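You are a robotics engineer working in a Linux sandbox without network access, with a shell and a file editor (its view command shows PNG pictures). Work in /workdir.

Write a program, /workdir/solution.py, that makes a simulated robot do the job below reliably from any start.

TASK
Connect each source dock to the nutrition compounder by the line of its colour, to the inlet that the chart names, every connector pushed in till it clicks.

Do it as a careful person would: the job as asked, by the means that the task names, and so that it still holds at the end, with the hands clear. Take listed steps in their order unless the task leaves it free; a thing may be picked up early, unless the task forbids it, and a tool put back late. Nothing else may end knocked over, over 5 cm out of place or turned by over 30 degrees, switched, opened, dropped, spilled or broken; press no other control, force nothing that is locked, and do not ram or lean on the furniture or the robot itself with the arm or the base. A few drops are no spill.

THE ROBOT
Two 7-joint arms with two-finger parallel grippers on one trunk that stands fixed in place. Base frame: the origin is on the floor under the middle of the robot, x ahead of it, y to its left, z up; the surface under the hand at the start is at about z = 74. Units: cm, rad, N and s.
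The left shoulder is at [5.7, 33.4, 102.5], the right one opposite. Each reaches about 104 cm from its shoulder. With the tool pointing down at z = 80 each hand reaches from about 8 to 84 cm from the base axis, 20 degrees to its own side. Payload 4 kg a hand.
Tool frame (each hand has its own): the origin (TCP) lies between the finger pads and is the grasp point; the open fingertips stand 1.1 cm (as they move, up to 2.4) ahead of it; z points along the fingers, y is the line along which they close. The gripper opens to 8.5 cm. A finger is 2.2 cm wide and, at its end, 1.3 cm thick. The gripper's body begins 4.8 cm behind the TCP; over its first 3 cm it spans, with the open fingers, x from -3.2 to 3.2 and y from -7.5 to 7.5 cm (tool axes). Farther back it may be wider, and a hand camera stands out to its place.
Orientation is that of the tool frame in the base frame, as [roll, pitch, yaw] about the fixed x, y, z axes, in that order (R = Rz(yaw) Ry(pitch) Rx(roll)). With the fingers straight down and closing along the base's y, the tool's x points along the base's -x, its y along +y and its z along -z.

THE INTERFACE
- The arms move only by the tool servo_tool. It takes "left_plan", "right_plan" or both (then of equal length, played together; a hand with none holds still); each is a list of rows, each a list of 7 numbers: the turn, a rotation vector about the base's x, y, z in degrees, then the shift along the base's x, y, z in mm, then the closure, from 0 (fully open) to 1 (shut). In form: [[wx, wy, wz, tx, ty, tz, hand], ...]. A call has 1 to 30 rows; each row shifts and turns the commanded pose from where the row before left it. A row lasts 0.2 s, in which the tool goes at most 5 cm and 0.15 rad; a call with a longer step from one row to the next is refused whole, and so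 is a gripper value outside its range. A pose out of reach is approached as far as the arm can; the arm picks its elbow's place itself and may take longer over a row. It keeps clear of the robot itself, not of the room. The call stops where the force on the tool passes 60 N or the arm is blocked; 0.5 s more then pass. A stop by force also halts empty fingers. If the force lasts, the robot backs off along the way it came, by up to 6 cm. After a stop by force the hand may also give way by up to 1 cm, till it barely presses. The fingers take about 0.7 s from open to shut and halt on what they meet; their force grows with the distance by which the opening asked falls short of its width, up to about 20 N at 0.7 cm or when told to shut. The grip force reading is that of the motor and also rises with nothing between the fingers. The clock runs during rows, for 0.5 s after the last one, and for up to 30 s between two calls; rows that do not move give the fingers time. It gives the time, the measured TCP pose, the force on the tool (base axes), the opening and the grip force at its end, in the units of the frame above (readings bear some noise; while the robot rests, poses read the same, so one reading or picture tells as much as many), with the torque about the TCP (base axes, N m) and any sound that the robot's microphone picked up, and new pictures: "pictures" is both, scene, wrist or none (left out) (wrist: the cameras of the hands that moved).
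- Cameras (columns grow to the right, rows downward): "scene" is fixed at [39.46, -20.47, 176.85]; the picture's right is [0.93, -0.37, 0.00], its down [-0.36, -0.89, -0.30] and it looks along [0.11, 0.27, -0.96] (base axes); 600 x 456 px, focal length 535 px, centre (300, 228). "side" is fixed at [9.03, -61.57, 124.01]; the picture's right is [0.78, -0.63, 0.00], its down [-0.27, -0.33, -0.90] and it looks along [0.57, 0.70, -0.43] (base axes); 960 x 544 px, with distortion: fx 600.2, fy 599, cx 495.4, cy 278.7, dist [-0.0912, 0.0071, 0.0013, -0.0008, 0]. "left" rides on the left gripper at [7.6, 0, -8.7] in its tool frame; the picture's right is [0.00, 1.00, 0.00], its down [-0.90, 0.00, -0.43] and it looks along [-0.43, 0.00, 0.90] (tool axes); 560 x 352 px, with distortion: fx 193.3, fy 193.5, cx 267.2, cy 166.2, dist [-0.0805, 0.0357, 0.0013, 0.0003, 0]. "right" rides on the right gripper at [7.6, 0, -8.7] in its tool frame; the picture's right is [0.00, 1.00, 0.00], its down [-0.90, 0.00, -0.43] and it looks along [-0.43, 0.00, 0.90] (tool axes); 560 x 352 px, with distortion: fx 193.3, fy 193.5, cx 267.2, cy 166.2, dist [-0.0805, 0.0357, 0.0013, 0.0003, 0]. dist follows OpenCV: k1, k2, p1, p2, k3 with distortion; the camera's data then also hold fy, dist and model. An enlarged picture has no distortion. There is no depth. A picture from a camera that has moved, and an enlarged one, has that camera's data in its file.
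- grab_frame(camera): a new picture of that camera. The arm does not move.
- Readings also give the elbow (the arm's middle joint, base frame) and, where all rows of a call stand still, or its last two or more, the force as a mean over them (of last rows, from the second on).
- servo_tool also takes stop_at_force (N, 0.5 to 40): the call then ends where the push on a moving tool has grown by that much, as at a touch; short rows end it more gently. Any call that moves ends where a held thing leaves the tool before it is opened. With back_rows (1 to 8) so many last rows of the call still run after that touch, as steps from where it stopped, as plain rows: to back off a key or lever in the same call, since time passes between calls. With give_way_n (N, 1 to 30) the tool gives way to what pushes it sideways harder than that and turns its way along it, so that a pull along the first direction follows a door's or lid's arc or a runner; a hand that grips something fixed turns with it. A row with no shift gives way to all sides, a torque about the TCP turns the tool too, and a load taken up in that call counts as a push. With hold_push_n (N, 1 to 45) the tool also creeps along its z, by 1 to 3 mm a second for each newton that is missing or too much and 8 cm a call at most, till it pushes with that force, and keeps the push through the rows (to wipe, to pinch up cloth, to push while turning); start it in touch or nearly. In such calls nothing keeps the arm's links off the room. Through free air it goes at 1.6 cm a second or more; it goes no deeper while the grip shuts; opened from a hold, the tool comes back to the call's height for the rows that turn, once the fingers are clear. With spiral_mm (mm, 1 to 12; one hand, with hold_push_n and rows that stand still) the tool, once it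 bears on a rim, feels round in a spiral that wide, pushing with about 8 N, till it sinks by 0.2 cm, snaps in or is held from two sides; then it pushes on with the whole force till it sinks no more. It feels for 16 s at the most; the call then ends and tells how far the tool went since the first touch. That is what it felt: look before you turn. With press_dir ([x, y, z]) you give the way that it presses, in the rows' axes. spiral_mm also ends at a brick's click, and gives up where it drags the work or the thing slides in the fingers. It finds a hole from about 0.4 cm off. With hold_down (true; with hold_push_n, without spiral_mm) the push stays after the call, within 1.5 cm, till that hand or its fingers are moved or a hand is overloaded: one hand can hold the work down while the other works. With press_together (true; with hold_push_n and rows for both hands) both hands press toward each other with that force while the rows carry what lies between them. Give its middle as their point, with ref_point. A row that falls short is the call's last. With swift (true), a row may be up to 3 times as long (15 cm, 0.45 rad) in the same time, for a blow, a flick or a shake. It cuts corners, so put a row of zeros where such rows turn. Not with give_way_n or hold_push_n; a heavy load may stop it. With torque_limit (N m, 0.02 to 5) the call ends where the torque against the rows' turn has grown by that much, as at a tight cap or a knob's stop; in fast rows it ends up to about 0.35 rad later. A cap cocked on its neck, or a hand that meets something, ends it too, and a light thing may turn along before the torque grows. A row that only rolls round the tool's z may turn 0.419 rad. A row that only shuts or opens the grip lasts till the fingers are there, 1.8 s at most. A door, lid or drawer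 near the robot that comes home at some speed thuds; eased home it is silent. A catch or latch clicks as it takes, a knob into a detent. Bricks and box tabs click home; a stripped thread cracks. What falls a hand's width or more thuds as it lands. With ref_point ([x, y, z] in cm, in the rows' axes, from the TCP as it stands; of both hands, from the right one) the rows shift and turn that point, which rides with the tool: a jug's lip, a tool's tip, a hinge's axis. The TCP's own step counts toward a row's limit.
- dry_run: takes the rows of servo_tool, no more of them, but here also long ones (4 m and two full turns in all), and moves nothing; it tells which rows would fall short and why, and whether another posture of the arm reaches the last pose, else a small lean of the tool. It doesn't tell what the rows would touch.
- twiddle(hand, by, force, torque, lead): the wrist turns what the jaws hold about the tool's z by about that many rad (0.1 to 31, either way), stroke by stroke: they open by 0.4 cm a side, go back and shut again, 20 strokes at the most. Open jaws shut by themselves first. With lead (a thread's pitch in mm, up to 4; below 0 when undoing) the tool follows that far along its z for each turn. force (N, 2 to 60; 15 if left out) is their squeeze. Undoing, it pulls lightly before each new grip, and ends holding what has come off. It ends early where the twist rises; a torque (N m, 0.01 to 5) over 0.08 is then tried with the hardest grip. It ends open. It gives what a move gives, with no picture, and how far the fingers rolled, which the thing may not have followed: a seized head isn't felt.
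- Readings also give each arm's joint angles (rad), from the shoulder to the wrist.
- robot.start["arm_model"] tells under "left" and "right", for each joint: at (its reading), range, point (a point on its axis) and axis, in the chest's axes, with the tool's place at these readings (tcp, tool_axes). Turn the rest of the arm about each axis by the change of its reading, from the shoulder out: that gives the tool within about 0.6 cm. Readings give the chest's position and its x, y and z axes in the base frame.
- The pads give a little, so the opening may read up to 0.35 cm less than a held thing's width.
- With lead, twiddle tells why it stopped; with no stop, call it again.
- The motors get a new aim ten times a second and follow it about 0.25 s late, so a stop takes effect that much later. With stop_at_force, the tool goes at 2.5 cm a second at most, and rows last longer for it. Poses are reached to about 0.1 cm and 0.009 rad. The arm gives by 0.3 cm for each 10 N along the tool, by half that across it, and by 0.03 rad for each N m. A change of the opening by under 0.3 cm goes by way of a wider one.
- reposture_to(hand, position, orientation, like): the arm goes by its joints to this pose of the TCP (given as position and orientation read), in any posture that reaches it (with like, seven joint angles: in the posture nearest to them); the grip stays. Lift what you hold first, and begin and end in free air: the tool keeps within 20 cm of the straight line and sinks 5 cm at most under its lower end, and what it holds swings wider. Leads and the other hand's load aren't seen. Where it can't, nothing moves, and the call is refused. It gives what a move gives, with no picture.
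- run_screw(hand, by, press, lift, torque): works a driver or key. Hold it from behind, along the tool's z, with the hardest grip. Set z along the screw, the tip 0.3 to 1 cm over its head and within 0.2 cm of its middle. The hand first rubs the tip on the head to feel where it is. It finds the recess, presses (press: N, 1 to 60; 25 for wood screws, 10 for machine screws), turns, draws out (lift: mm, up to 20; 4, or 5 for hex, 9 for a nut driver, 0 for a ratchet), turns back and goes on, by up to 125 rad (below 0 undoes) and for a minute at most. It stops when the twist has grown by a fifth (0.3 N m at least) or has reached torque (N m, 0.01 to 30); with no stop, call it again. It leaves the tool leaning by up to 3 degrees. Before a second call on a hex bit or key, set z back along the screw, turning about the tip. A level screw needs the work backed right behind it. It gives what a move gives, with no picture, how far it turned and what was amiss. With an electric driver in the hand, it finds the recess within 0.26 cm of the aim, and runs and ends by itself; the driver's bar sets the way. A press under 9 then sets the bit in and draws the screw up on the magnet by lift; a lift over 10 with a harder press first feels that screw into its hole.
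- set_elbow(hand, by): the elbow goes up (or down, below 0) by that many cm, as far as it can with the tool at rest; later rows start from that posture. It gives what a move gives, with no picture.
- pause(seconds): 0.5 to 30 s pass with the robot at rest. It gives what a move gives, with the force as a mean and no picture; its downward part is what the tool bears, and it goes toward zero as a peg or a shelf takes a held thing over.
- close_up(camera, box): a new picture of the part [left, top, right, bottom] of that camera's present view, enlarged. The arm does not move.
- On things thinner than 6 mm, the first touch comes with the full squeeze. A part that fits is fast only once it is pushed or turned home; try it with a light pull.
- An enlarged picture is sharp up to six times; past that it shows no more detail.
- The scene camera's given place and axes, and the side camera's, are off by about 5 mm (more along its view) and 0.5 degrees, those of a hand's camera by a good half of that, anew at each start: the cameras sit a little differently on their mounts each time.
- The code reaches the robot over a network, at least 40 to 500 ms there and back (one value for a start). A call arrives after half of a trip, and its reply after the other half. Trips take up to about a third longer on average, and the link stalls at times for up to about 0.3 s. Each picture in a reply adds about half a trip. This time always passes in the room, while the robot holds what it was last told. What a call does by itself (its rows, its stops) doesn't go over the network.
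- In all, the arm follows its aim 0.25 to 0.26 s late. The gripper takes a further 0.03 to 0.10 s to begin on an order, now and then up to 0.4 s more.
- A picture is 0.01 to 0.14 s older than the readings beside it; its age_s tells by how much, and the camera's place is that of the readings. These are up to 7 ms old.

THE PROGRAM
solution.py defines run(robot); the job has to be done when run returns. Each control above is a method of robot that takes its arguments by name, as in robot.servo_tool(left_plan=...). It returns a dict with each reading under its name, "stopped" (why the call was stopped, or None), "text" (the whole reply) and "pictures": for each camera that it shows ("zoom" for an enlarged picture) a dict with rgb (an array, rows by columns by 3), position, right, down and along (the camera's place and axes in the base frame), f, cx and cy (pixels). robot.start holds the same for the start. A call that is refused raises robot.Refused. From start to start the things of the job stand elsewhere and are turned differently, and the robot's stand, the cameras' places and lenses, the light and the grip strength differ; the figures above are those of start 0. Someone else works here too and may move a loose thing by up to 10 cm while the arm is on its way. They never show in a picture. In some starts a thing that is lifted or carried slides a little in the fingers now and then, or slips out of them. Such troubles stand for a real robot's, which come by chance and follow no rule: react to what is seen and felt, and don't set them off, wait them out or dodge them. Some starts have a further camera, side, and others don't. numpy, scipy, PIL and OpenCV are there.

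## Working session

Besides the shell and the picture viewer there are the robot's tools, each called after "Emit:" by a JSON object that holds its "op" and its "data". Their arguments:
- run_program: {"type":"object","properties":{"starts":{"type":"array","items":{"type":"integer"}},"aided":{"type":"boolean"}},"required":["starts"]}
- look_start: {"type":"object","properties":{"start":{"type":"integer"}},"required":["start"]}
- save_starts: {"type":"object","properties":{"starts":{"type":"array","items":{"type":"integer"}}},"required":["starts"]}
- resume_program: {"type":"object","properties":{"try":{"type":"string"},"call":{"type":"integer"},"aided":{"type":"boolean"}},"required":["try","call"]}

Start 0 reads:
time: 0.0
left_position: [46.9, 27.48, 105.69]
left_orientation: [3.142, -0.001, -3.142]
left_ft_force: [-0.6, 0.1, 0.4]
left_torque: [-0.02, 0.0, 0.02]
left_opening: 8.51
left_grasp_force: 0.0
left_joint angles: [-0.661, 0.548, -1.311, 1.503, 0.529, 1.496, 2.491]
left_elbow: [22.31, 46.86, 138.73]
right_position: [44.8, -10.43, 104.52]
right_orientation: [3.141, 0.0, 3.141]
right_ft_force: [0.5, 0.4, -0.3]
right_torque: [0.05, 0.02, -0.01]
right_opening: 8.52
right_grasp_force: 0.1
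right_joint angles: [0.138, 0.403, -0.583, 1.424, 0.222, 1.379, 2.416]
right_elbow: [22.22, -31.32, 141.25]
chest position: [0.01, 0.0, 102.49]
chest axes: [[1.0, 0.0, 0.0], [0.0, 1.0, 0.0], [0.0, 0.0, 1.0]]
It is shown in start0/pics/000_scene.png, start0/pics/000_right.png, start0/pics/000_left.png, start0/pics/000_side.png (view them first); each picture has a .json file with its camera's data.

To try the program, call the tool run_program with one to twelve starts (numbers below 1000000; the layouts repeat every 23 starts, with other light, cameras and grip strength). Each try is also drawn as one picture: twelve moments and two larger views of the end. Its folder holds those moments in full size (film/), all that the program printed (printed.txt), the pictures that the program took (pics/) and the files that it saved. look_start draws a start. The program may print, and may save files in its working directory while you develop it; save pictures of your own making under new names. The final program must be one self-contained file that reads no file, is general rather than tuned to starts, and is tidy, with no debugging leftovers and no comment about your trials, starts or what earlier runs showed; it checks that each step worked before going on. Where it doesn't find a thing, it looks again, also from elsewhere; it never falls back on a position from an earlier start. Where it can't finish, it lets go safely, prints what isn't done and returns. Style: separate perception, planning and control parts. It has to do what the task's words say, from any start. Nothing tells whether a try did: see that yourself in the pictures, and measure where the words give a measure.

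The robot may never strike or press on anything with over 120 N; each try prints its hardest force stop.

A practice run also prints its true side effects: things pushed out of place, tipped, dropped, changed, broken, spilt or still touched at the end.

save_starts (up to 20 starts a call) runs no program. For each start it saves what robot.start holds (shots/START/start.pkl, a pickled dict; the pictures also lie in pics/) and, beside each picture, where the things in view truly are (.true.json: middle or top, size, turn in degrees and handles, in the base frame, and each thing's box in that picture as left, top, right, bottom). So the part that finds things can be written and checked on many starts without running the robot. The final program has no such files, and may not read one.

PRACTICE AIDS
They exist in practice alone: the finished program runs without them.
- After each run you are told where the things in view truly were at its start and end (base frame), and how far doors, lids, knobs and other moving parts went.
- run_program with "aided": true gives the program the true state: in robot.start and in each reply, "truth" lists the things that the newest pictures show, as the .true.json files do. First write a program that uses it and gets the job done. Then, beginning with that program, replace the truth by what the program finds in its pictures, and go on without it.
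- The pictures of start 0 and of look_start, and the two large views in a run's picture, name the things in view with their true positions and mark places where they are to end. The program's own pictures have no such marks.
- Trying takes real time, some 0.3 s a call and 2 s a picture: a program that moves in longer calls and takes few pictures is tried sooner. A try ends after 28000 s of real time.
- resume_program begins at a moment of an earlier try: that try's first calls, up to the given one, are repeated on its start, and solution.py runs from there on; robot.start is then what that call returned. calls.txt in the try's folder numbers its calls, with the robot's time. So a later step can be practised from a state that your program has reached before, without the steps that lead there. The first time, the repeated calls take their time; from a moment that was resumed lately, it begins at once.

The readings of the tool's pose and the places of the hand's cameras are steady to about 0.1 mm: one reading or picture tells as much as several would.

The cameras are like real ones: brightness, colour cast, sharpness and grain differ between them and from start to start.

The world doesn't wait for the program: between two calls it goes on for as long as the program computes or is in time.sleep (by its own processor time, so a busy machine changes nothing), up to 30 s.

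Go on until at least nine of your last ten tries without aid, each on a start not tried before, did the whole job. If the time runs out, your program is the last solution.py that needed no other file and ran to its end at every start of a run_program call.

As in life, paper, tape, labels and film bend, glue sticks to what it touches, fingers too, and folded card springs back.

```bash
cd /workdir; ls -laR . | head -50; cat start0/pics/*.json; nproc; free -g; python3 -c "import cv2, scipy, numpy; print(cv2.__version__, scipy.__version__, numpy.__version__)"; pip list 2>/dev/null
```

```text
.:
total 16
drwxr-xr-x  4 agent agent 4096 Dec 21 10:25 .
drwxr-xr-x 22 root  root  4096 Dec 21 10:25 ..
drwxr-xr-x  2 agent agent 4096 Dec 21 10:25 pics
drwxr-xr-x  3 agent agent 4096 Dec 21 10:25 start0

./pics:
total 8
drwxr-xr-x 2 agent agent 4096 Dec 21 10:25 .
drwxr-xr-x 4 agent agent 4096 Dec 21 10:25 ..

./start0:
total 12
drwxr-xr-x 3 agent agent 4096 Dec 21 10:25 .
drwxr-xr-x 4 agent agent 4096 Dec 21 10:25 ..
drwxr-xr-x 2 agent agent 4096 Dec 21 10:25 pics

./start0/pics:
total 1500
drwxr-xr-x 2 agent agent   4096 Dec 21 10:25 .
drwxr-xr-x 3 agent agent   4096 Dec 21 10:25 ..
-rw-r--r-- 1 agent agent    270 Jan  1  1970 000_left.json
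-rw-r--r-- 1 agent agent 246192 Jan  1  1970 000_left.png
-rw-r--r-- 1 agent agent    272 Jan  1  1970 000_right.json
-rw-r--r-- 1 agent agent 242479 Jan  1  1970 000_right.png
-rw-r--r-- 1 agent agent    196 Jan  1  1970 000_scene.json
-rw-r--r-- 1 agent agent 384231 Jan  1  1970 000_scene.png
-rw-r--r-- 1 agent agent    273 Jan  1  1970 000_side.json
-rw-r--r-- 1 agent agent 628874 Jan  1  1970 000_side.png
{"position": [39.3, 27.53, 114.4], "right": [-0.0009, 1.0, -0.0002], "down": [0.9021, 0.0009, 0.4315], "along": [0.4315, 0.0001, -0.9021], "f": 193.3, "cx": 267.2, "cy": 166.2, "fy": 193.5, "dist": [-0.0805, 0.0357, 0.0013, 0.0003, 0], "model": "radial", "age_s": 0.024}{"position": [37.09, -10.43, 113.2], "right": [-0.0011, 1.0, -0.0002], "down": [0.9021, 0.0011, 0.4316], "along": [0.4316, 0.0003, -0.9021], "f": 193.3, "cx": 267.2, "cy": 166.2, "fy": 193.5, "dist": [-0.0805, 0.0357, 0.0013, 0.0003, 0], "model": "radial", "age_s": 0.036}{"position": [39.46, -20.47, 176.85], "right": [0.9276, -0.3735, 0.0], "down": [-0.3568, -0.8861, -0.296], "along": [0.1106, 0.2746, -0.9552], "f": 535.3, "cx": 300.0, "cy": 228.0, "age_s": 0.105}{"position": [9.03, -61.57, 124.01], "right": [0.7765, -0.6301, 0.0], "down": [-0.2685, -0.3309, -0.9047], "along": [0.57, 0.7025, -0.4262], "f": 600.2, "cx": 495.4, "cy": 278.7, "fy": 599.0, "dist": [-0.0912, 0.0071, 0.0013, -0.0008, 0], "model": "radial", "age_s": 0.096}2
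               total        used        free      shared  buff/cache   available
Mem:               3           0           3           0           0           3
Swap:              0           0           0
4.12.0 1.16.1 2.3.5
```

View /workdir/start0/pics/000_scene.png

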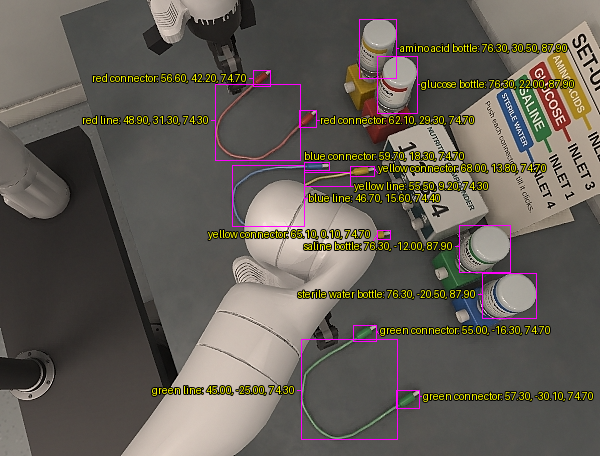

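View /workdir/start0/pics/000_right.png

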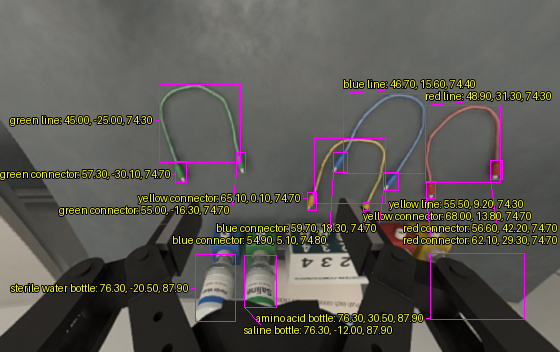

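View /workdir/start0/pics/000_left.png

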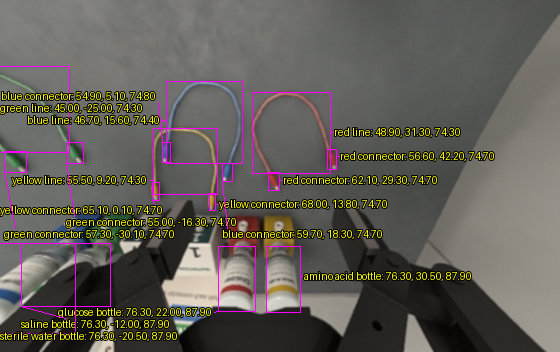

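View /workdir/start0/pics/000_side.png

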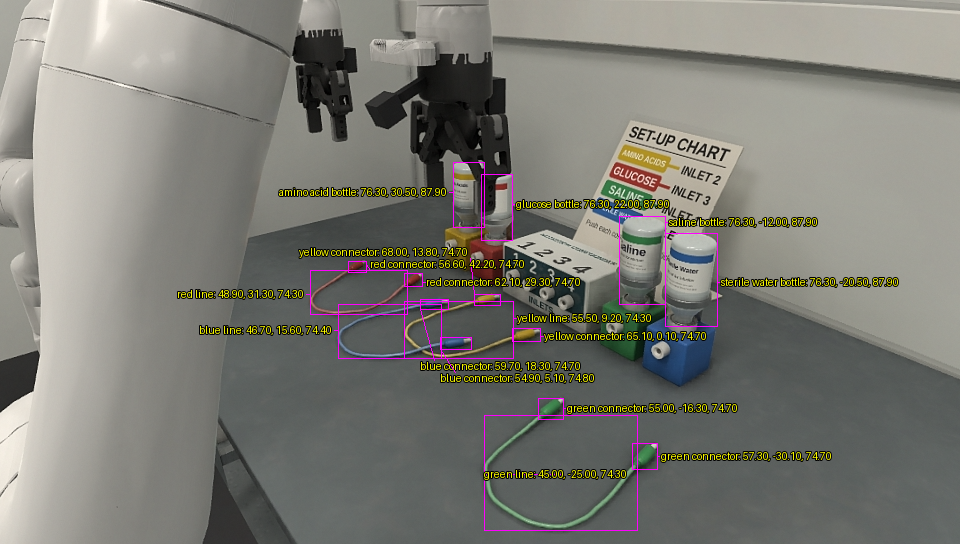

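Emit:
{"op": "save_starts", "data": {"starts": [0,1,2,3,4,5,6,7,8,9,10,11,12,13,14,15,16,17,18,19]}}

```text
shots/0: start.pkl, pics/000_scene.true.json, pics/000_right.true.json, pics/000_left.true.json, pics/000_side.true.json
shots/1: start.pkl, pics/000_scene.true.json, pics/000_right.true.json, pics/000_left.true.json, pics/000_side.true.json
shots/2: start.pkl, pics/000_scene.true.json, pics/000_right.true.json, pics/000_left.true.json, pics/000_side.true.json
shots/3: start.pkl, pics/000_scene.true.json, pics/000_right.true.json, pics/000_left.true.json, pics/000_side.true.json
shots/4: start.pkl, pics/000_scene.true.json, pics/000_right.true.json, pics/000_left.true.json, pics/000_side.true.json
shots/5: start.pkl, pics/000_scene.true.json, pics/000_right.true.json, pics/000_left.true.json, pics/000_side.true.json
shots/6: start.pkl, pics/000_scene.true.json, pics/000_right.true.json, pics/000_left.true.json, pics/000_side.true.json
shots/7: start.pkl, pics/000_scene.true.json, pics/000_right.true.json, pics/000_left.true.json, pics/000_side.true.json
shots/8: start.pkl, pics/000_scene.true.json, pics/000_right.true.json, pics/000_left.true.json, pics/000_side.true.json
shots/9: start.pkl, pics/000_scene.true.json, pics/000_right.true.json, pics/000_left.true.json, pics/000_side.true.json
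shots/10: start.pkl, pics/000_scene.true.json, pics/000_right.true.json, pics/000_left.true.json, pics/000_side.true.json
shots/11: start.pkl, pics/000_scene.true.json, pics/000_right.true.json, pics/000_left.true.json, pics/000_side.true.json
shots/12: start.pkl, pics/000_scene.true.json, pics/000_right.true.json, pics/000_left.true.json, pics/000_side.true.json
shots/13: start.pkl, pics/000_scene.true.json, pics/000_right.true.json, pics/000_left.true.json, pics/000_side.true.json
shots/14: start.pkl, pics/000_scene.true.json, pics/000_right.true.json, pics/000_left.true.json, pics/000_side.true.json
shots/15: start.pkl, pics/000_scene.true.json, pics/000_right.true.json, pics/000_left.true.json, pics/000_side.true.json
shots/16: start.pkl, pics/000_scene.true.json, pics/000_right.true.json, pics/000_left.true.json, pics/000_side.true.json
shots/17: start.pkl, pics/000_scene.true.json, pics/000_right.true.json, pics/000_left.true.json, pics/000_side.true.json
shots/18: start.pkl, pics/000_scene.true.json, pics/000_right.true.json, pics/000_left.true.json, pics/000_side.true.json
shots/19: start.pkl, pics/000_scene.true.json, pics/000_right.true.json, pics/000_left.true.json, pics/000_side.true.json
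```

Emit:
{"op": "save_starts", "data": {"starts": [20,21,22]}}

```text
shots/20: start.pkl, pics/000_scene.true.json, pics/000_right.true.json, pics/000_left.true.json, pics/000_side.true.json
shots/21: start.pkl, pics/000_scene.true.json, pics/000_right.true.json, pics/000_left.true.json, pics/000_side.true.json
shots/22: start.pkl, pics/000_scene.true.json, pics/000_right.true.json, pics/000_left.true.json, pics/000_side.true.json
```

```bash
cd /workdir; ls -la shots/0 shots/0/pics shots/1/pics; cat shots/0/pics/000_scene.true.json; python3 -c "
import pickle
d=pickle.load(open('shots/0/start.pkl','rb'))
for k,v in d.items():
    if k=='pictures':
        for c,p in v.items(): print(c,{a:(b if a!='rgb' else b.shape) for a,b in p.items()})
    else: print(k,':',v)
"
```

```text
shots/0:
total 3504
drwxr-xr-x  3 agent agent    4096 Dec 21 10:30 .
drwxr-xr-x 25 agent agent    4096 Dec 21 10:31 ..
drwxr-xr-x  2 agent agent    4096 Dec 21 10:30 pics
-rw-r--r--  1 agent agent 3575582 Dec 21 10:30 start.pkl

shots/0/pics:
total 1472
drwxr-xr-x 2 agent agent   4096 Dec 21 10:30 .
drwxr-xr-x 3 agent agent   4096 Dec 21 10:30 ..
-rw-r--r-- 1 agent agent    270 Jan  1  1970 000_left.json
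-rw-r--r-- 1 agent agent 229570 Jan  1  1970 000_left.png
-rw-r--r-- 1 agent agent   2789 Jan  1  1970 000_left.true.json
-rw-r--r-- 1 agent agent    272 Jan  1  1970 000_right.json
-rw-r--r-- 1 agent agent 227901 Jan  1  1970 000_right.png
-rw-r--r-- 1 agent agent   2769 Jan  1  1970 000_right.true.json
-rw-r--r-- 1 agent agent    196 Jan  1  1970 000_scene.json
-rw-r--r-- 1 agent agent 371559 Jan  1  1970 000_scene.png
-rw-r--r-- 1 agent agent   2765 Jan  1  1970 000_scene.true.json
-rw-r--r-- 1 agent agent    273 Jan  1  1970 000_side.json
-rw-r--r-- 1 agent agent 630486 Jan  1  1970 000_side.png
-rw-r--r-- 1 agent agent   2800 Jan  1  1970 000_side.true.json

shots/1/pics:
total 1428
drwxr-xr-x 2 agent agent   4096 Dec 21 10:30 .
drwxr-xr-x 3 agent agent   4096 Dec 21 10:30 ..
-rw-r--r-- 1 agent agent    269 Jan  1  1970 000_left.json
-rw-r--r-- 1 agent agent 232813 Jan  1  1970 000_left.png
-rw-r--r-- 1 agent agent   2808 Jan  1  1970 000_left.true.json
-rw-r--r-- 1 agent agent    271 Jan  1  1970 000_right.json
-rw-r--r-- 1 agent agent 225055 Jan  1  1970 000_right.png
-rw-r--r-- 1 agent agent   2780 Jan  1  1970 000_right.true.json
-rw-r--r-- 1 agent agent    195 Jan  1  1970 000_scene.json
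-rw-r--r-- 1 agent agent 358105 Jan  1  1970 000_scene.png
-rw-r--r-- 1 agent agent   2803 Jan  1  1970 000_scene.true.json
-rw-r--r-- 1 agent agent    273 Jan  1  1970 000_side.json
-rw-r--r-- 1 agent agent 599771 Jan  1  1970 000_side.png
-rw-r--r-- 1 agent agent   2809 Jan  1  1970 000_side.true.json
{"time_s": 0.0, "things": [{"name": "yellow line", "centre": [55.5, 9.2, 74.3], "corners": [[65.4, 14.3, 74.7], [52.3, 15.2, 74.2], [50.2, 5.0, 74.2], [62.5, 0.6, 74.7]], "top_z": 74.7, "box": [304, 172, 350, 186]}, {"name": "yellow connector", "centre": [68.0, 13.8, 74.7], "size": [1.5, 1.5, 4.3], "yaw": -102.0, "tilt": 90, "foot_top_z": [74.0, 75.5], "box": [350, 166, 374, 176]}, {"name": "yellow connector", "centre": [65.1, 0.1, 74.7], "size": [1.5, 1.5, 4.3], "yaw": -102.0, "tilt": 90, "foot_top_z": [74.0, 75.5], "box": [377, 230, 390, 239]}, {"name": "red line", "centre": [48.9, 31.3, 74.3], "corners": [[59.6, 28.3, 74.7], [54.2, 41.2, 74.7], [42.9, 33.8, 74.2], [48.2, 24.9, 74.2]], "top_z": 74.7, "box": [215, 84, 300, 160]}, {"name": "red connector", "centre": [56.6, 42.2, 74.7], "size": [1.5, 1.5, 4.3], "yaw": -67.0, "tilt": 90, "foot_top_z": [74.0, 75.5], "box": [253, 70, 270, 86]}, {"name": "red connector", "centre": [62.1, 29.3, 74.7], "size": [1.5, 1.5, 4.3], "yaw": -67.0, "tilt": 90, "foot_top_z": [74.0, 75.5], "box": [299, 110, 316, 127]}, {"name": "green line", "centre": [45.0, -25.0, 74.3], "corners": [[54.7, -30.5, 74.7], [52.4, -16.7, 74.7], [41.2, -19.4, 74.2], [42.1, -31.2, 74.2]], "top_z": 74.7, "box": [301, 339, 397, 439]}, {"name": "green connector", "centre": [55.0, -16.3, 74.7], "size": [1.5, 1.5, 4.3], "yaw": -81.0, "tilt": 90, "foot_top_z": [74.0, 75.5], "box": [353, 325, 376, 341]}, {"name": "green connector", "centre": [57.3, -30.1, 74.7], "size":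 [1.5, 1.5, 4.3], "yaw": -80.0, "tilt": 90, "foot_top_z": [74.0, 75.5], "box": [396, 390, 419, 408]}, {"name": "blue line", "centre": [46.7, 15.6, 74.4], "corners": [[57.2, 19.2, 74.7], [42.8, 20.9, 74.2], [40.9, 12.9, 74.2], [52.4, 6.0, 74.9]], "top_z": 74.9, "box": [232, 165, 304, 226]}, {"name": "blue connector", "centre": [59.7, 18.3, 74.7], "size": [1.5, 1.5, 4.3], "yaw": -110.0, "tilt": 90, "foot_top_z": [74.0, 75.5], "box": [304, 162, 329, 170]}, {"name": "blue connector", "centre": [54.9, 5.1, 74.8], "size": [1.5, 1.5, 4.3], "yaw": -110.0, "tilt": 88, "foot_top_z": [74.0, 75.6]}, {"name": "amino acid bottle", "centre": [76.3, 30.5, 87.9], "size": [6.0, 6.0, 13.5], "yaw": -90.0, "tilt": 0, "foot_top_z": [81.2, 94.7], "box": [359, 19, 396, 78]}, {"name": "glucose bottle", "centre": [76.3, 22.0, 87.9], "size": [6.0, 6.0, 13.5], "yaw": -90.0, "tilt": 0, "foot_top_z": [81.2, 94.7], "box": [377, 56, 417, 113]}, {"name": "saline bottle", "centre": [76.3, -12.0, 87.9], "size": [6.0, 6.0, 13.5], "yaw": -90.0, "tilt": 0, "foot_top_z": [81.2, 94.7], "box": [459, 225, 510, 272]}, {"name": "sterile water bottle", "centre": [76.3, -20.5, 87.9], "size": [6.0, 6.0, 13.5], "yaw": -90.0, "tilt": 0, "foot_top_z": [81.2, 94.7], "box": [482, 273, 536, 318]}]}stopped : None
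text : time: 0.0
left_position: [46.9, 27.48, 105.69]
left_orientation: [3.142, -0.001, -3.142]
left_ft_force: [-0.6, 0.1, 0.4]
left_torque: [-0.02, 0.0, 0.02]
left_opening: 8.51
left_grasp_force: 0.0
left_joint angles: [-0.661, 0.548, -1.311, 1.503, 0.529, 1.496, 2.491]
left_elbow: [22.31, 46.86, 138.73]
right_position: [44.8, -10.43, 104.52]
right_orientation: [3.141, 0.0, 3.141]
right_ft_force: [0.5, 0.4, -0.3]
right_torque: [0.05, 0.02, -0.01]
right_opening: 8.52
right_grasp_force: 0.1
right_joint angles: [0.138, 0.403, -0.583, 1.424, 0.222, 1.379, 2.416]
right_elbow: [22.22, -31.32, 141.25]
chest position: [0.01, 0.0, 102.49]
chest axes: [[1.0, 0.0, 0.0], [0.0, 1.0, 0.0], [0.0, 0.0, 1.0]]
time : 0.0
left_position : [46.9, 27.48, 105.69]
left_orientation : [3.142, -0.001, -3.142]
left_ft_force : [-0.6, 0.1, 0.4]
left_torque : [-0.02, 0.0, 0.02]
left_opening : 8.51
left_grasp_force : 0.0
left_joint angles : [-0.661, 0.548, -1.311, 1.503, 0.529, 1.496, 2.491]
left_elbow : [22.31, 46.86, 138.73]
right_position : [44.8, -10.43, 104.52]
right_orientation : [3.141, 0.0, 3.141]
right_ft_force : [0.5, 0.4, -0.3]
right_torque : [0.05, 0.02, -0.01]
right_opening : 8.52
right_grasp_force : 0.1
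right_joint angles : [0.138, 0.403, -0.583, 1.424, 0.222, 1.379, 2.416]
right_elbow : [22.22, -31.32, 141.25]
chest position : [0.01, 0.0, 102.49]
chest axes : [[1.0, 0.0, 0.0], [0.0, 1.0, 0.0], [0.0, 0.0, 1.0]]
scene {'position': array([ 39.46, -20.47, 176.85]), 'right': array([ 0.9276, -0.3735,  0.    ]), 'down': array([-0.3568, -0.8861, -0.296 ]), 'along': array([ 0.1106,  0.2746, -0.9552]), 'f': 535.3, 'cx': 300.0, 'cy': 228.0, 'age_s': 0.105, 'rgb': (456, 600, 3)}
right {'position': array([ 37.09, -10.43, 113.2 ]), 'right': array([-1.1e-03,  1.0e+00, -2.0e-04]), 'down': array([0.9021, 0.0011, 0.4316]), 'along': array([ 4.316e-01,  3.000e-04, -9.021e-01]), 'f': 193.3, 'cx': 267.2, 'cy': 166.2, 'fy': 193.5, 'dist': array([-0.0805,  0.0357,  0.0013,  0.0003,  0.    ]), 'model': 'radial', 'age_s': 0.036, 'rgb': (352, 560, 3)}
left {'position': array([ 39.3 ,  27.53, 114.4 ]), 'right': array([-9.e-04,  1.e+00, -2.e-04]), 'down': array([9.021e-01, 9.000e-04, 4.315e-01]), 'along': array([ 4.315e-01,  1.000e-04, -9.021e-01]), 'f': 193.3, 'cx': 267.2, 'cy': 166.2, 'fy': 193.5, 'dist': array([-0.0805,  0.0357,  0.0013,  0.0003,  0.    ]), 'model': 'radial', 'age_s': 0.024, 'rgb': (352, 560, 3)}
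side {'position': array([  9.03, -61.57, 124.01]), 'right': array([ 0.7765, -0.6301,  0.    ]), 'down': array([-0.2685, -0.3309, -0.9047]), 'along': array([ 0.57  ,  0.7025, -0.4262]), 'f': 600.2, 'cx': 495.4, 'cy': 278.7, 'fy': 599.0, 'dist': array([-0.0912,  0.0071,  0.0013, -0.0008,  0.    ]), 'model': 'radial', 'age_s': 0.096, 'rgb': (544, 960, 3)}
arm_model : {'left': {'at': [-0.66113, 0.54821, -1.30987, 1.50203, 0.52936, 1.49522, 2.49111], 'range': [[-3.05433, 3.05433], [-2.19911, 2.19911], [-3.05433, 3.05433], [0.03491, 2.53073], [-3.05433, 3.05433], [-2.04204, 2.04204], [-3.05433, 3.05433]], 'point': [[6.0, 33.0, -12.84], [5.67, 33.42, 0.0], [13.93, 40.66, 17.96], [22.27, 46.94, 36.23], [38.5, 33.9, 34.98], [46.89, 27.49, 34.18], [46.88, 27.48, 17.43]], 'axis': [[0.0, 0.0, -1.0], [-0.6141, 0.7893, 0.0], [0.4113, 0.32, 0.8535], [0.4924, 0.7099, -0.5035], [0.7935, -0.6039, -0.0755], [0.6056, 0.7957, 0.0001], [0.0, 0.0001, -1.0]], 'slides': [False, False, False, False, False, False, False], 'tcp': [46.88, 27.48, 3.23], 'tool_axes': [[-1.0, 0.0001, 0.0], [0.0001, 1.0, 0.0001], [0.0, 0.0001, -1.0]]}, 'right': {'at': [0.13753, 0.403, -0.58311, 1.42489, 0.22166, 1.37933, 2.41588], 'range': [[-3.05433, 3.05433], [-2.19911, 2.19911], [-3.05433, 3.05433], [0.03491, 2.53073], [-3.05433, 3.05433], [-2.04204, 2.04204], [-3.05433, 3.05433]], 'point': [[6.0, -33.0, -12.84], [6.07, -33.53, 0.0], [14.33, -33.03, 19.35], [22.11, -31.42, 38.84], [37.02, -17.36, 35.02], [44.79, -10.44, 33.0], [44.78, -10.42, 16.26]], 'axis': [[0.0, 0.0, 1.0], [-0.1371, 0.9906, 0.0], [-0.3884, -0.0538, -0.9199], [-0.6162, 0.7575, 0.2159], [-0.7344, -0.6516, 0.1902], [-0.6637, 0.748, 0.0001], [0.0, -0.0001, 1.0]], 'slides': [False, False, False, False, False, False, False], 'tcp': [44.78, -10.42, 2.05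], 'tool_axes': [[-1.0, 0.0, 0.0], [0.0, 1.0, 0.0001], [0.0, 0.0001, -1.0]]}}
```

```bash
cd /workdir; mkdir -p dev; cat > dev/sheet.py <<'E'
import pickle, numpy as np, cv2, sys
ims=[]
for s in range(23):
    d=pickle.load(open(f'shots/{s}/start.pkl','rb'))
    im=d['pictures']['scene']['rgb'].copy()
    cv2.putText(im,str(s),(10,30),0,1,(255,255,0),2)
    ims.append(im)
    p=d['pictures']
    print(s,list(p), p['scene']['position'],p['scene']['along'],p['scene']['f'],p['scene']['rgb'].shape,p['left']['f'],p['left']['cx'],p['left']['cy'],p['left']['rgb'].shape,p['left'].get('dist'),d['left_position'],d['right_position'],d['chest position'])
ims.append(ims[0]*0)
for k in range(4):
    a=ims[k*6:k*6+6]
    cv2.imwrite(f'dev/sheet{k}.png',np.vstack([np.hstack(a[:3]),np.hstack(a[3:])])[:,:,::-1])
E
python3 dev/sheet.py
```

```text
0 ['scene', 'right', 'left', 'side'] [ 39.46 -20.47 176.85] [ 0.1106  0.2746 -0.9552] 535.3 (456, 600, 3) 193.3 267.2 166.2 (352, 560, 3) [-0.0805  0.0357  0.0013  0.0003  0.    ] [46.9, 27.48, 105.69] [44.8, -10.43, 104.52] [0.01, 0.0, 102.49]
1 ['scene', 'right', 'left', 'side'] [ 44.54   8.48 180.83] [ 0.0881 -0.0707 -0.9936] 541.8 (456, 600, 3) 193.3 267.2 166.2 (352, 560, 3) [-0.0805  0.0357  0.0013  0.0003  0.    ] [41.86, 19.04, 112.57] [42.86, -16.67, 106.96] [0.01, 0.0, 102.48]
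2 ['scene', 'right', 'left', 'side'] [ 45.72  64.2  150.26] [ 0.1278 -0.7173 -0.685 ] 590.7 (456, 600, 3) 193.3 267.2 166.2 (352, 560, 3) [-0.0805  0.0357  0.0013  0.0003  0.    ] [52.02, 15.71, 103.82] [45.4, -29.85, 106.32] [0.0, -0.01, 102.49]
3 ['scene', 'right', 'left', 'side'] [ 46.11 -36.82 179.38] [ 0.0929  0.2674 -0.9591] 595.0 (456, 600, 3) 193.3 267.2 166.2 (352, 560, 3) [-0.0805  0.0357  0.0013  0.0003  0.    ] [52.2, 15.06, 103.61] [45.6, -29.55, 107.17] [0.01, -0.01, 102.47]
4 ['scene', 'right', 'left', 'side'] [  5.62 -72.52 108.36] [ 0.5505  0.7975 -0.2467] 599.0 (456, 600, 3) 193.3 267.2 166.2 (352, 560, 3) [-0.0805  0.0357  0.0013  0.0003  0.    ] [40.77, 21.23, 111.89] [48.83, -23.91, 103.88] [0.01, 0.0, 102.5]
5 ['scene', 'right', 'left', 'side'] [  9.9  -70.3  113.88] [ 0.4984  0.8021 -0.3291] 523.3 (456, 600, 3) 193.3 267.2 166.2 (352, 560, 3) [-0.0805  0.0357  0.0013  0.0003  0.    ] [48.81, 23.91, 102.57] [41.47, -19.86, 112.22] [0.01, 0.01, 102.47]
6 ['scene', 'right', 'left', 'side'] [ 44.13 -85.58 114.91] [ 0.1202  0.9504 -0.2869] 555.6 (456, 600, 3) 193.3 267.2 166.2 (352, 560, 3) [-0.0805  0.0357  0.0013  0.0003  0.    ] [41.17, 20.5, 111.31] [43.63, -14.49, 112.06] [0.01, 0.01, 102.48]
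7 ['scene', 'right', 'left', 'side'] [ 62.91 -34.42 177.41] [-0.1212  0.3033 -0.9452] 505.8 (456, 600, 3) 193.3 267.2 166.2 (352, 560, 3) [-0.0805  0.0357  0.0013  0.0003  0.    ] [44.18, 12.64, 104.17] [42.08, -18.56, 107.45] [0.01, 0.0, 102.5]
8 ['scene', 'right', 'left', 'side'] [ 44.31  -7.65 180.71] [ 0.0793  0.0766 -0.9939] 557.2 (456, 600, 3) 193.3 267.2 166.2 (352, 560, 3) [-0.0805  0.0357  0.0013  0.0003  0.    ] [49.9, 21.53, 102.84] [42.63, -17.2, 107.88] [0.01, -0.0, 102.47]
9 ['scene', 'right', 'left', 'side'] [ 42.48 -20.44 179.06] [ 0.1359  0.229  -0.9639] 518.2 (456, 600, 3) 193.3 267.2 166.2 (352, 560, 3) [-0.0805  0.0357  0.0013  0.0003  0.    ] [43.63, 14.51, 111.65] [41.1, -20.64, 109.74] [0.0, 0.01, 102.49]
10 ['scene', 'right', 'left', 'side'] [ 17.45 -67.14 142.13] [ 0.4597  0.6462 -0.6092] 547.1 (456, 600, 3) 193.3 267.2 166.2 (352, 560, 3) [-0.0805  0.0357  0.0013  0.0003  0.    ] [51.55, 17.16, 103.15] [46.6, -27.95, 105.61] [-0.03, 0.01, 102.46]
11 ['scene', 'right', 'left', 'side'] [ 36.7  -22.73 179.61] [ 0.1654  0.2512 -0.9537] 546.4 (456, 600, 3) 193.3 267.2 166.2 (352, 560, 3) [-0.0805  0.0357  0.0013  0.0003  0.    ] [41.2, 20.38, 108.77] [42.82, -16.67, 108.33] [-0.01, -0.0, 102.49]
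12 ['scene', 'right', 'left', 'side'] [ 42.53  14.3  179.4 ] [ 0.0961 -0.1862 -0.9778] 527.0 (456, 600, 3) 193.3 267.2 166.2 (352, 560, 3) [-0.0805  0.0357  0.0013  0.0003  0.    ] [42.88, 16.58, 110.73] [43.34, -15.37, 108.13] [0.0, -0.01, 102.5]
13 ['scene', 'right', 'left', 'side'] [ 44.51  -3.76 181.51] [ 0.0713  0.1048 -0.9919] 575.2 (456, 600, 3) 193.3 267.2 166.2 (352, 560, 3) [-0.0805  0.0357  0.0013  0.0003  0.    ] [47.02, 27.22, 110.0] [44.18, -12.77, 105.68] [0.02, -0.01, 102.48]
14 ['scene', 'right', 'left', 'side'] [ 24.96 -97.11 110.28] [ 0.3425  0.9016 -0.2641] 582.8 (456, 600, 3) 193.3 267.2 166.2 (352, 560, 3) [-0.0805  0.0357  0.0013  0.0003  0.    ] [45.52, 6.39, 108.28] [43.12, -33.1, 105.45] [-0.01, 0.02, 102.48]
15 ['scene', 'right', 'left', 'side'] [ 64.29 -62.58 139.62] [-0.1273  0.7622 -0.6348] 485.7 (456, 600, 3) 193.3 267.2 166.2 (352, 560, 3) [-0.0805  0.0357  0.0013  0.0003  0.    ] [43.3, 32.88, 108.97] [43.83, -13.87, 109.25] [-0.03, 0.01, 102.48]
16 ['scene', 'right', 'left', 'side'] [ 43.37 -58.2  157.79] [ 0.1716  0.6267 -0.7601] 517.2 (456, 600, 3) 193.3 267.2 166.2 (352, 560, 3) [-0.0805  0.0357  0.0013  0.0003  0.    ] [46.64, 27.9, 104.23] [42.55, -17.4, 109.49] [0.0, -0.01, 102.49]
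17 ['scene', 'right', 'left', 'side'] [ 70.66 -11.87 183.53] [-0.1575  0.0703 -0.985 ] 514.5 (456, 600, 3) 193.3 267.2 166.2 (352, 560, 3) [-0.0805  0.0357  0.0013  0.0003  0.    ] [44.4, 11.87, 104.0] [46.18, -28.67, 107.93] [0.0, -0.01, 102.48]
18 ['scene', 'right', 'left', 'side'] [ 62.3   64.38 146.99] [-0.1222 -0.7416 -0.6596] 552.2 (456, 600, 3) 193.3 267.2 166.2 (352, 560, 3) [-0.0805  0.0357  0.0013  0.0003  0.    ] [44.42, 11.87, 106.55] [47.97, -25.55, 107.05] [0.02, -0.0, 102.47]
19 ['scene', 'right', 'left', 'side'] [ 39.84  38.41 180.03] [ 0.1447 -0.256  -0.9558] 550.5 (456, 600, 3) 193.3 267.2 166.2 (352, 560, 3) [-0.0805  0.0357  0.0013  0.0003  0.    ] [44.71, 30.95, 106.53] [45.38, -7.47, 107.52] [-0.0, 0.0, 102.46]
20 ['scene', 'right', 'left', 'side'] [  35.23 -105.42  172.41] [ 0.1613  0.7027 -0.6929] 626.4 (456, 600, 3) 193.3 267.2 166.2 (352, 560, 3) [-0.0805  0.0357  0.0013  0.0003  0.    ] [44.9, 9.96, 109.53] [44.42, -31.33, 107.8] [-0.01, -0.0, 102.48]
21 ['scene', 'right', 'left', 'side'] [ 34.58 -73.3  149.18] [ 0.2085  0.6987 -0.6844] 533.5 (456, 600, 3) 193.3 267.2 166.2 (352, 560, 3) [-0.0805  0.0357  0.0013  0.0003  0.    ] [50.29, 20.55, 103.6] [48.02, -25.43, 102.66] [-0.01, -0.02, 102.5]
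22 ['scene', 'right', 'left', 'side'] [ 39.34  16.92 178.23] [ 0.1293 -0.2335 -0.9637] 556.8 (456, 600, 3) 193.3 267.2 166.2 (352, 560, 3) [-0.0805  0.0357  0.0013  0.0003  0.    ] [50.88, 19.12, 103.71] [50.35, -20.42, 105.15] [0.01, -0.0, 102.47]
```

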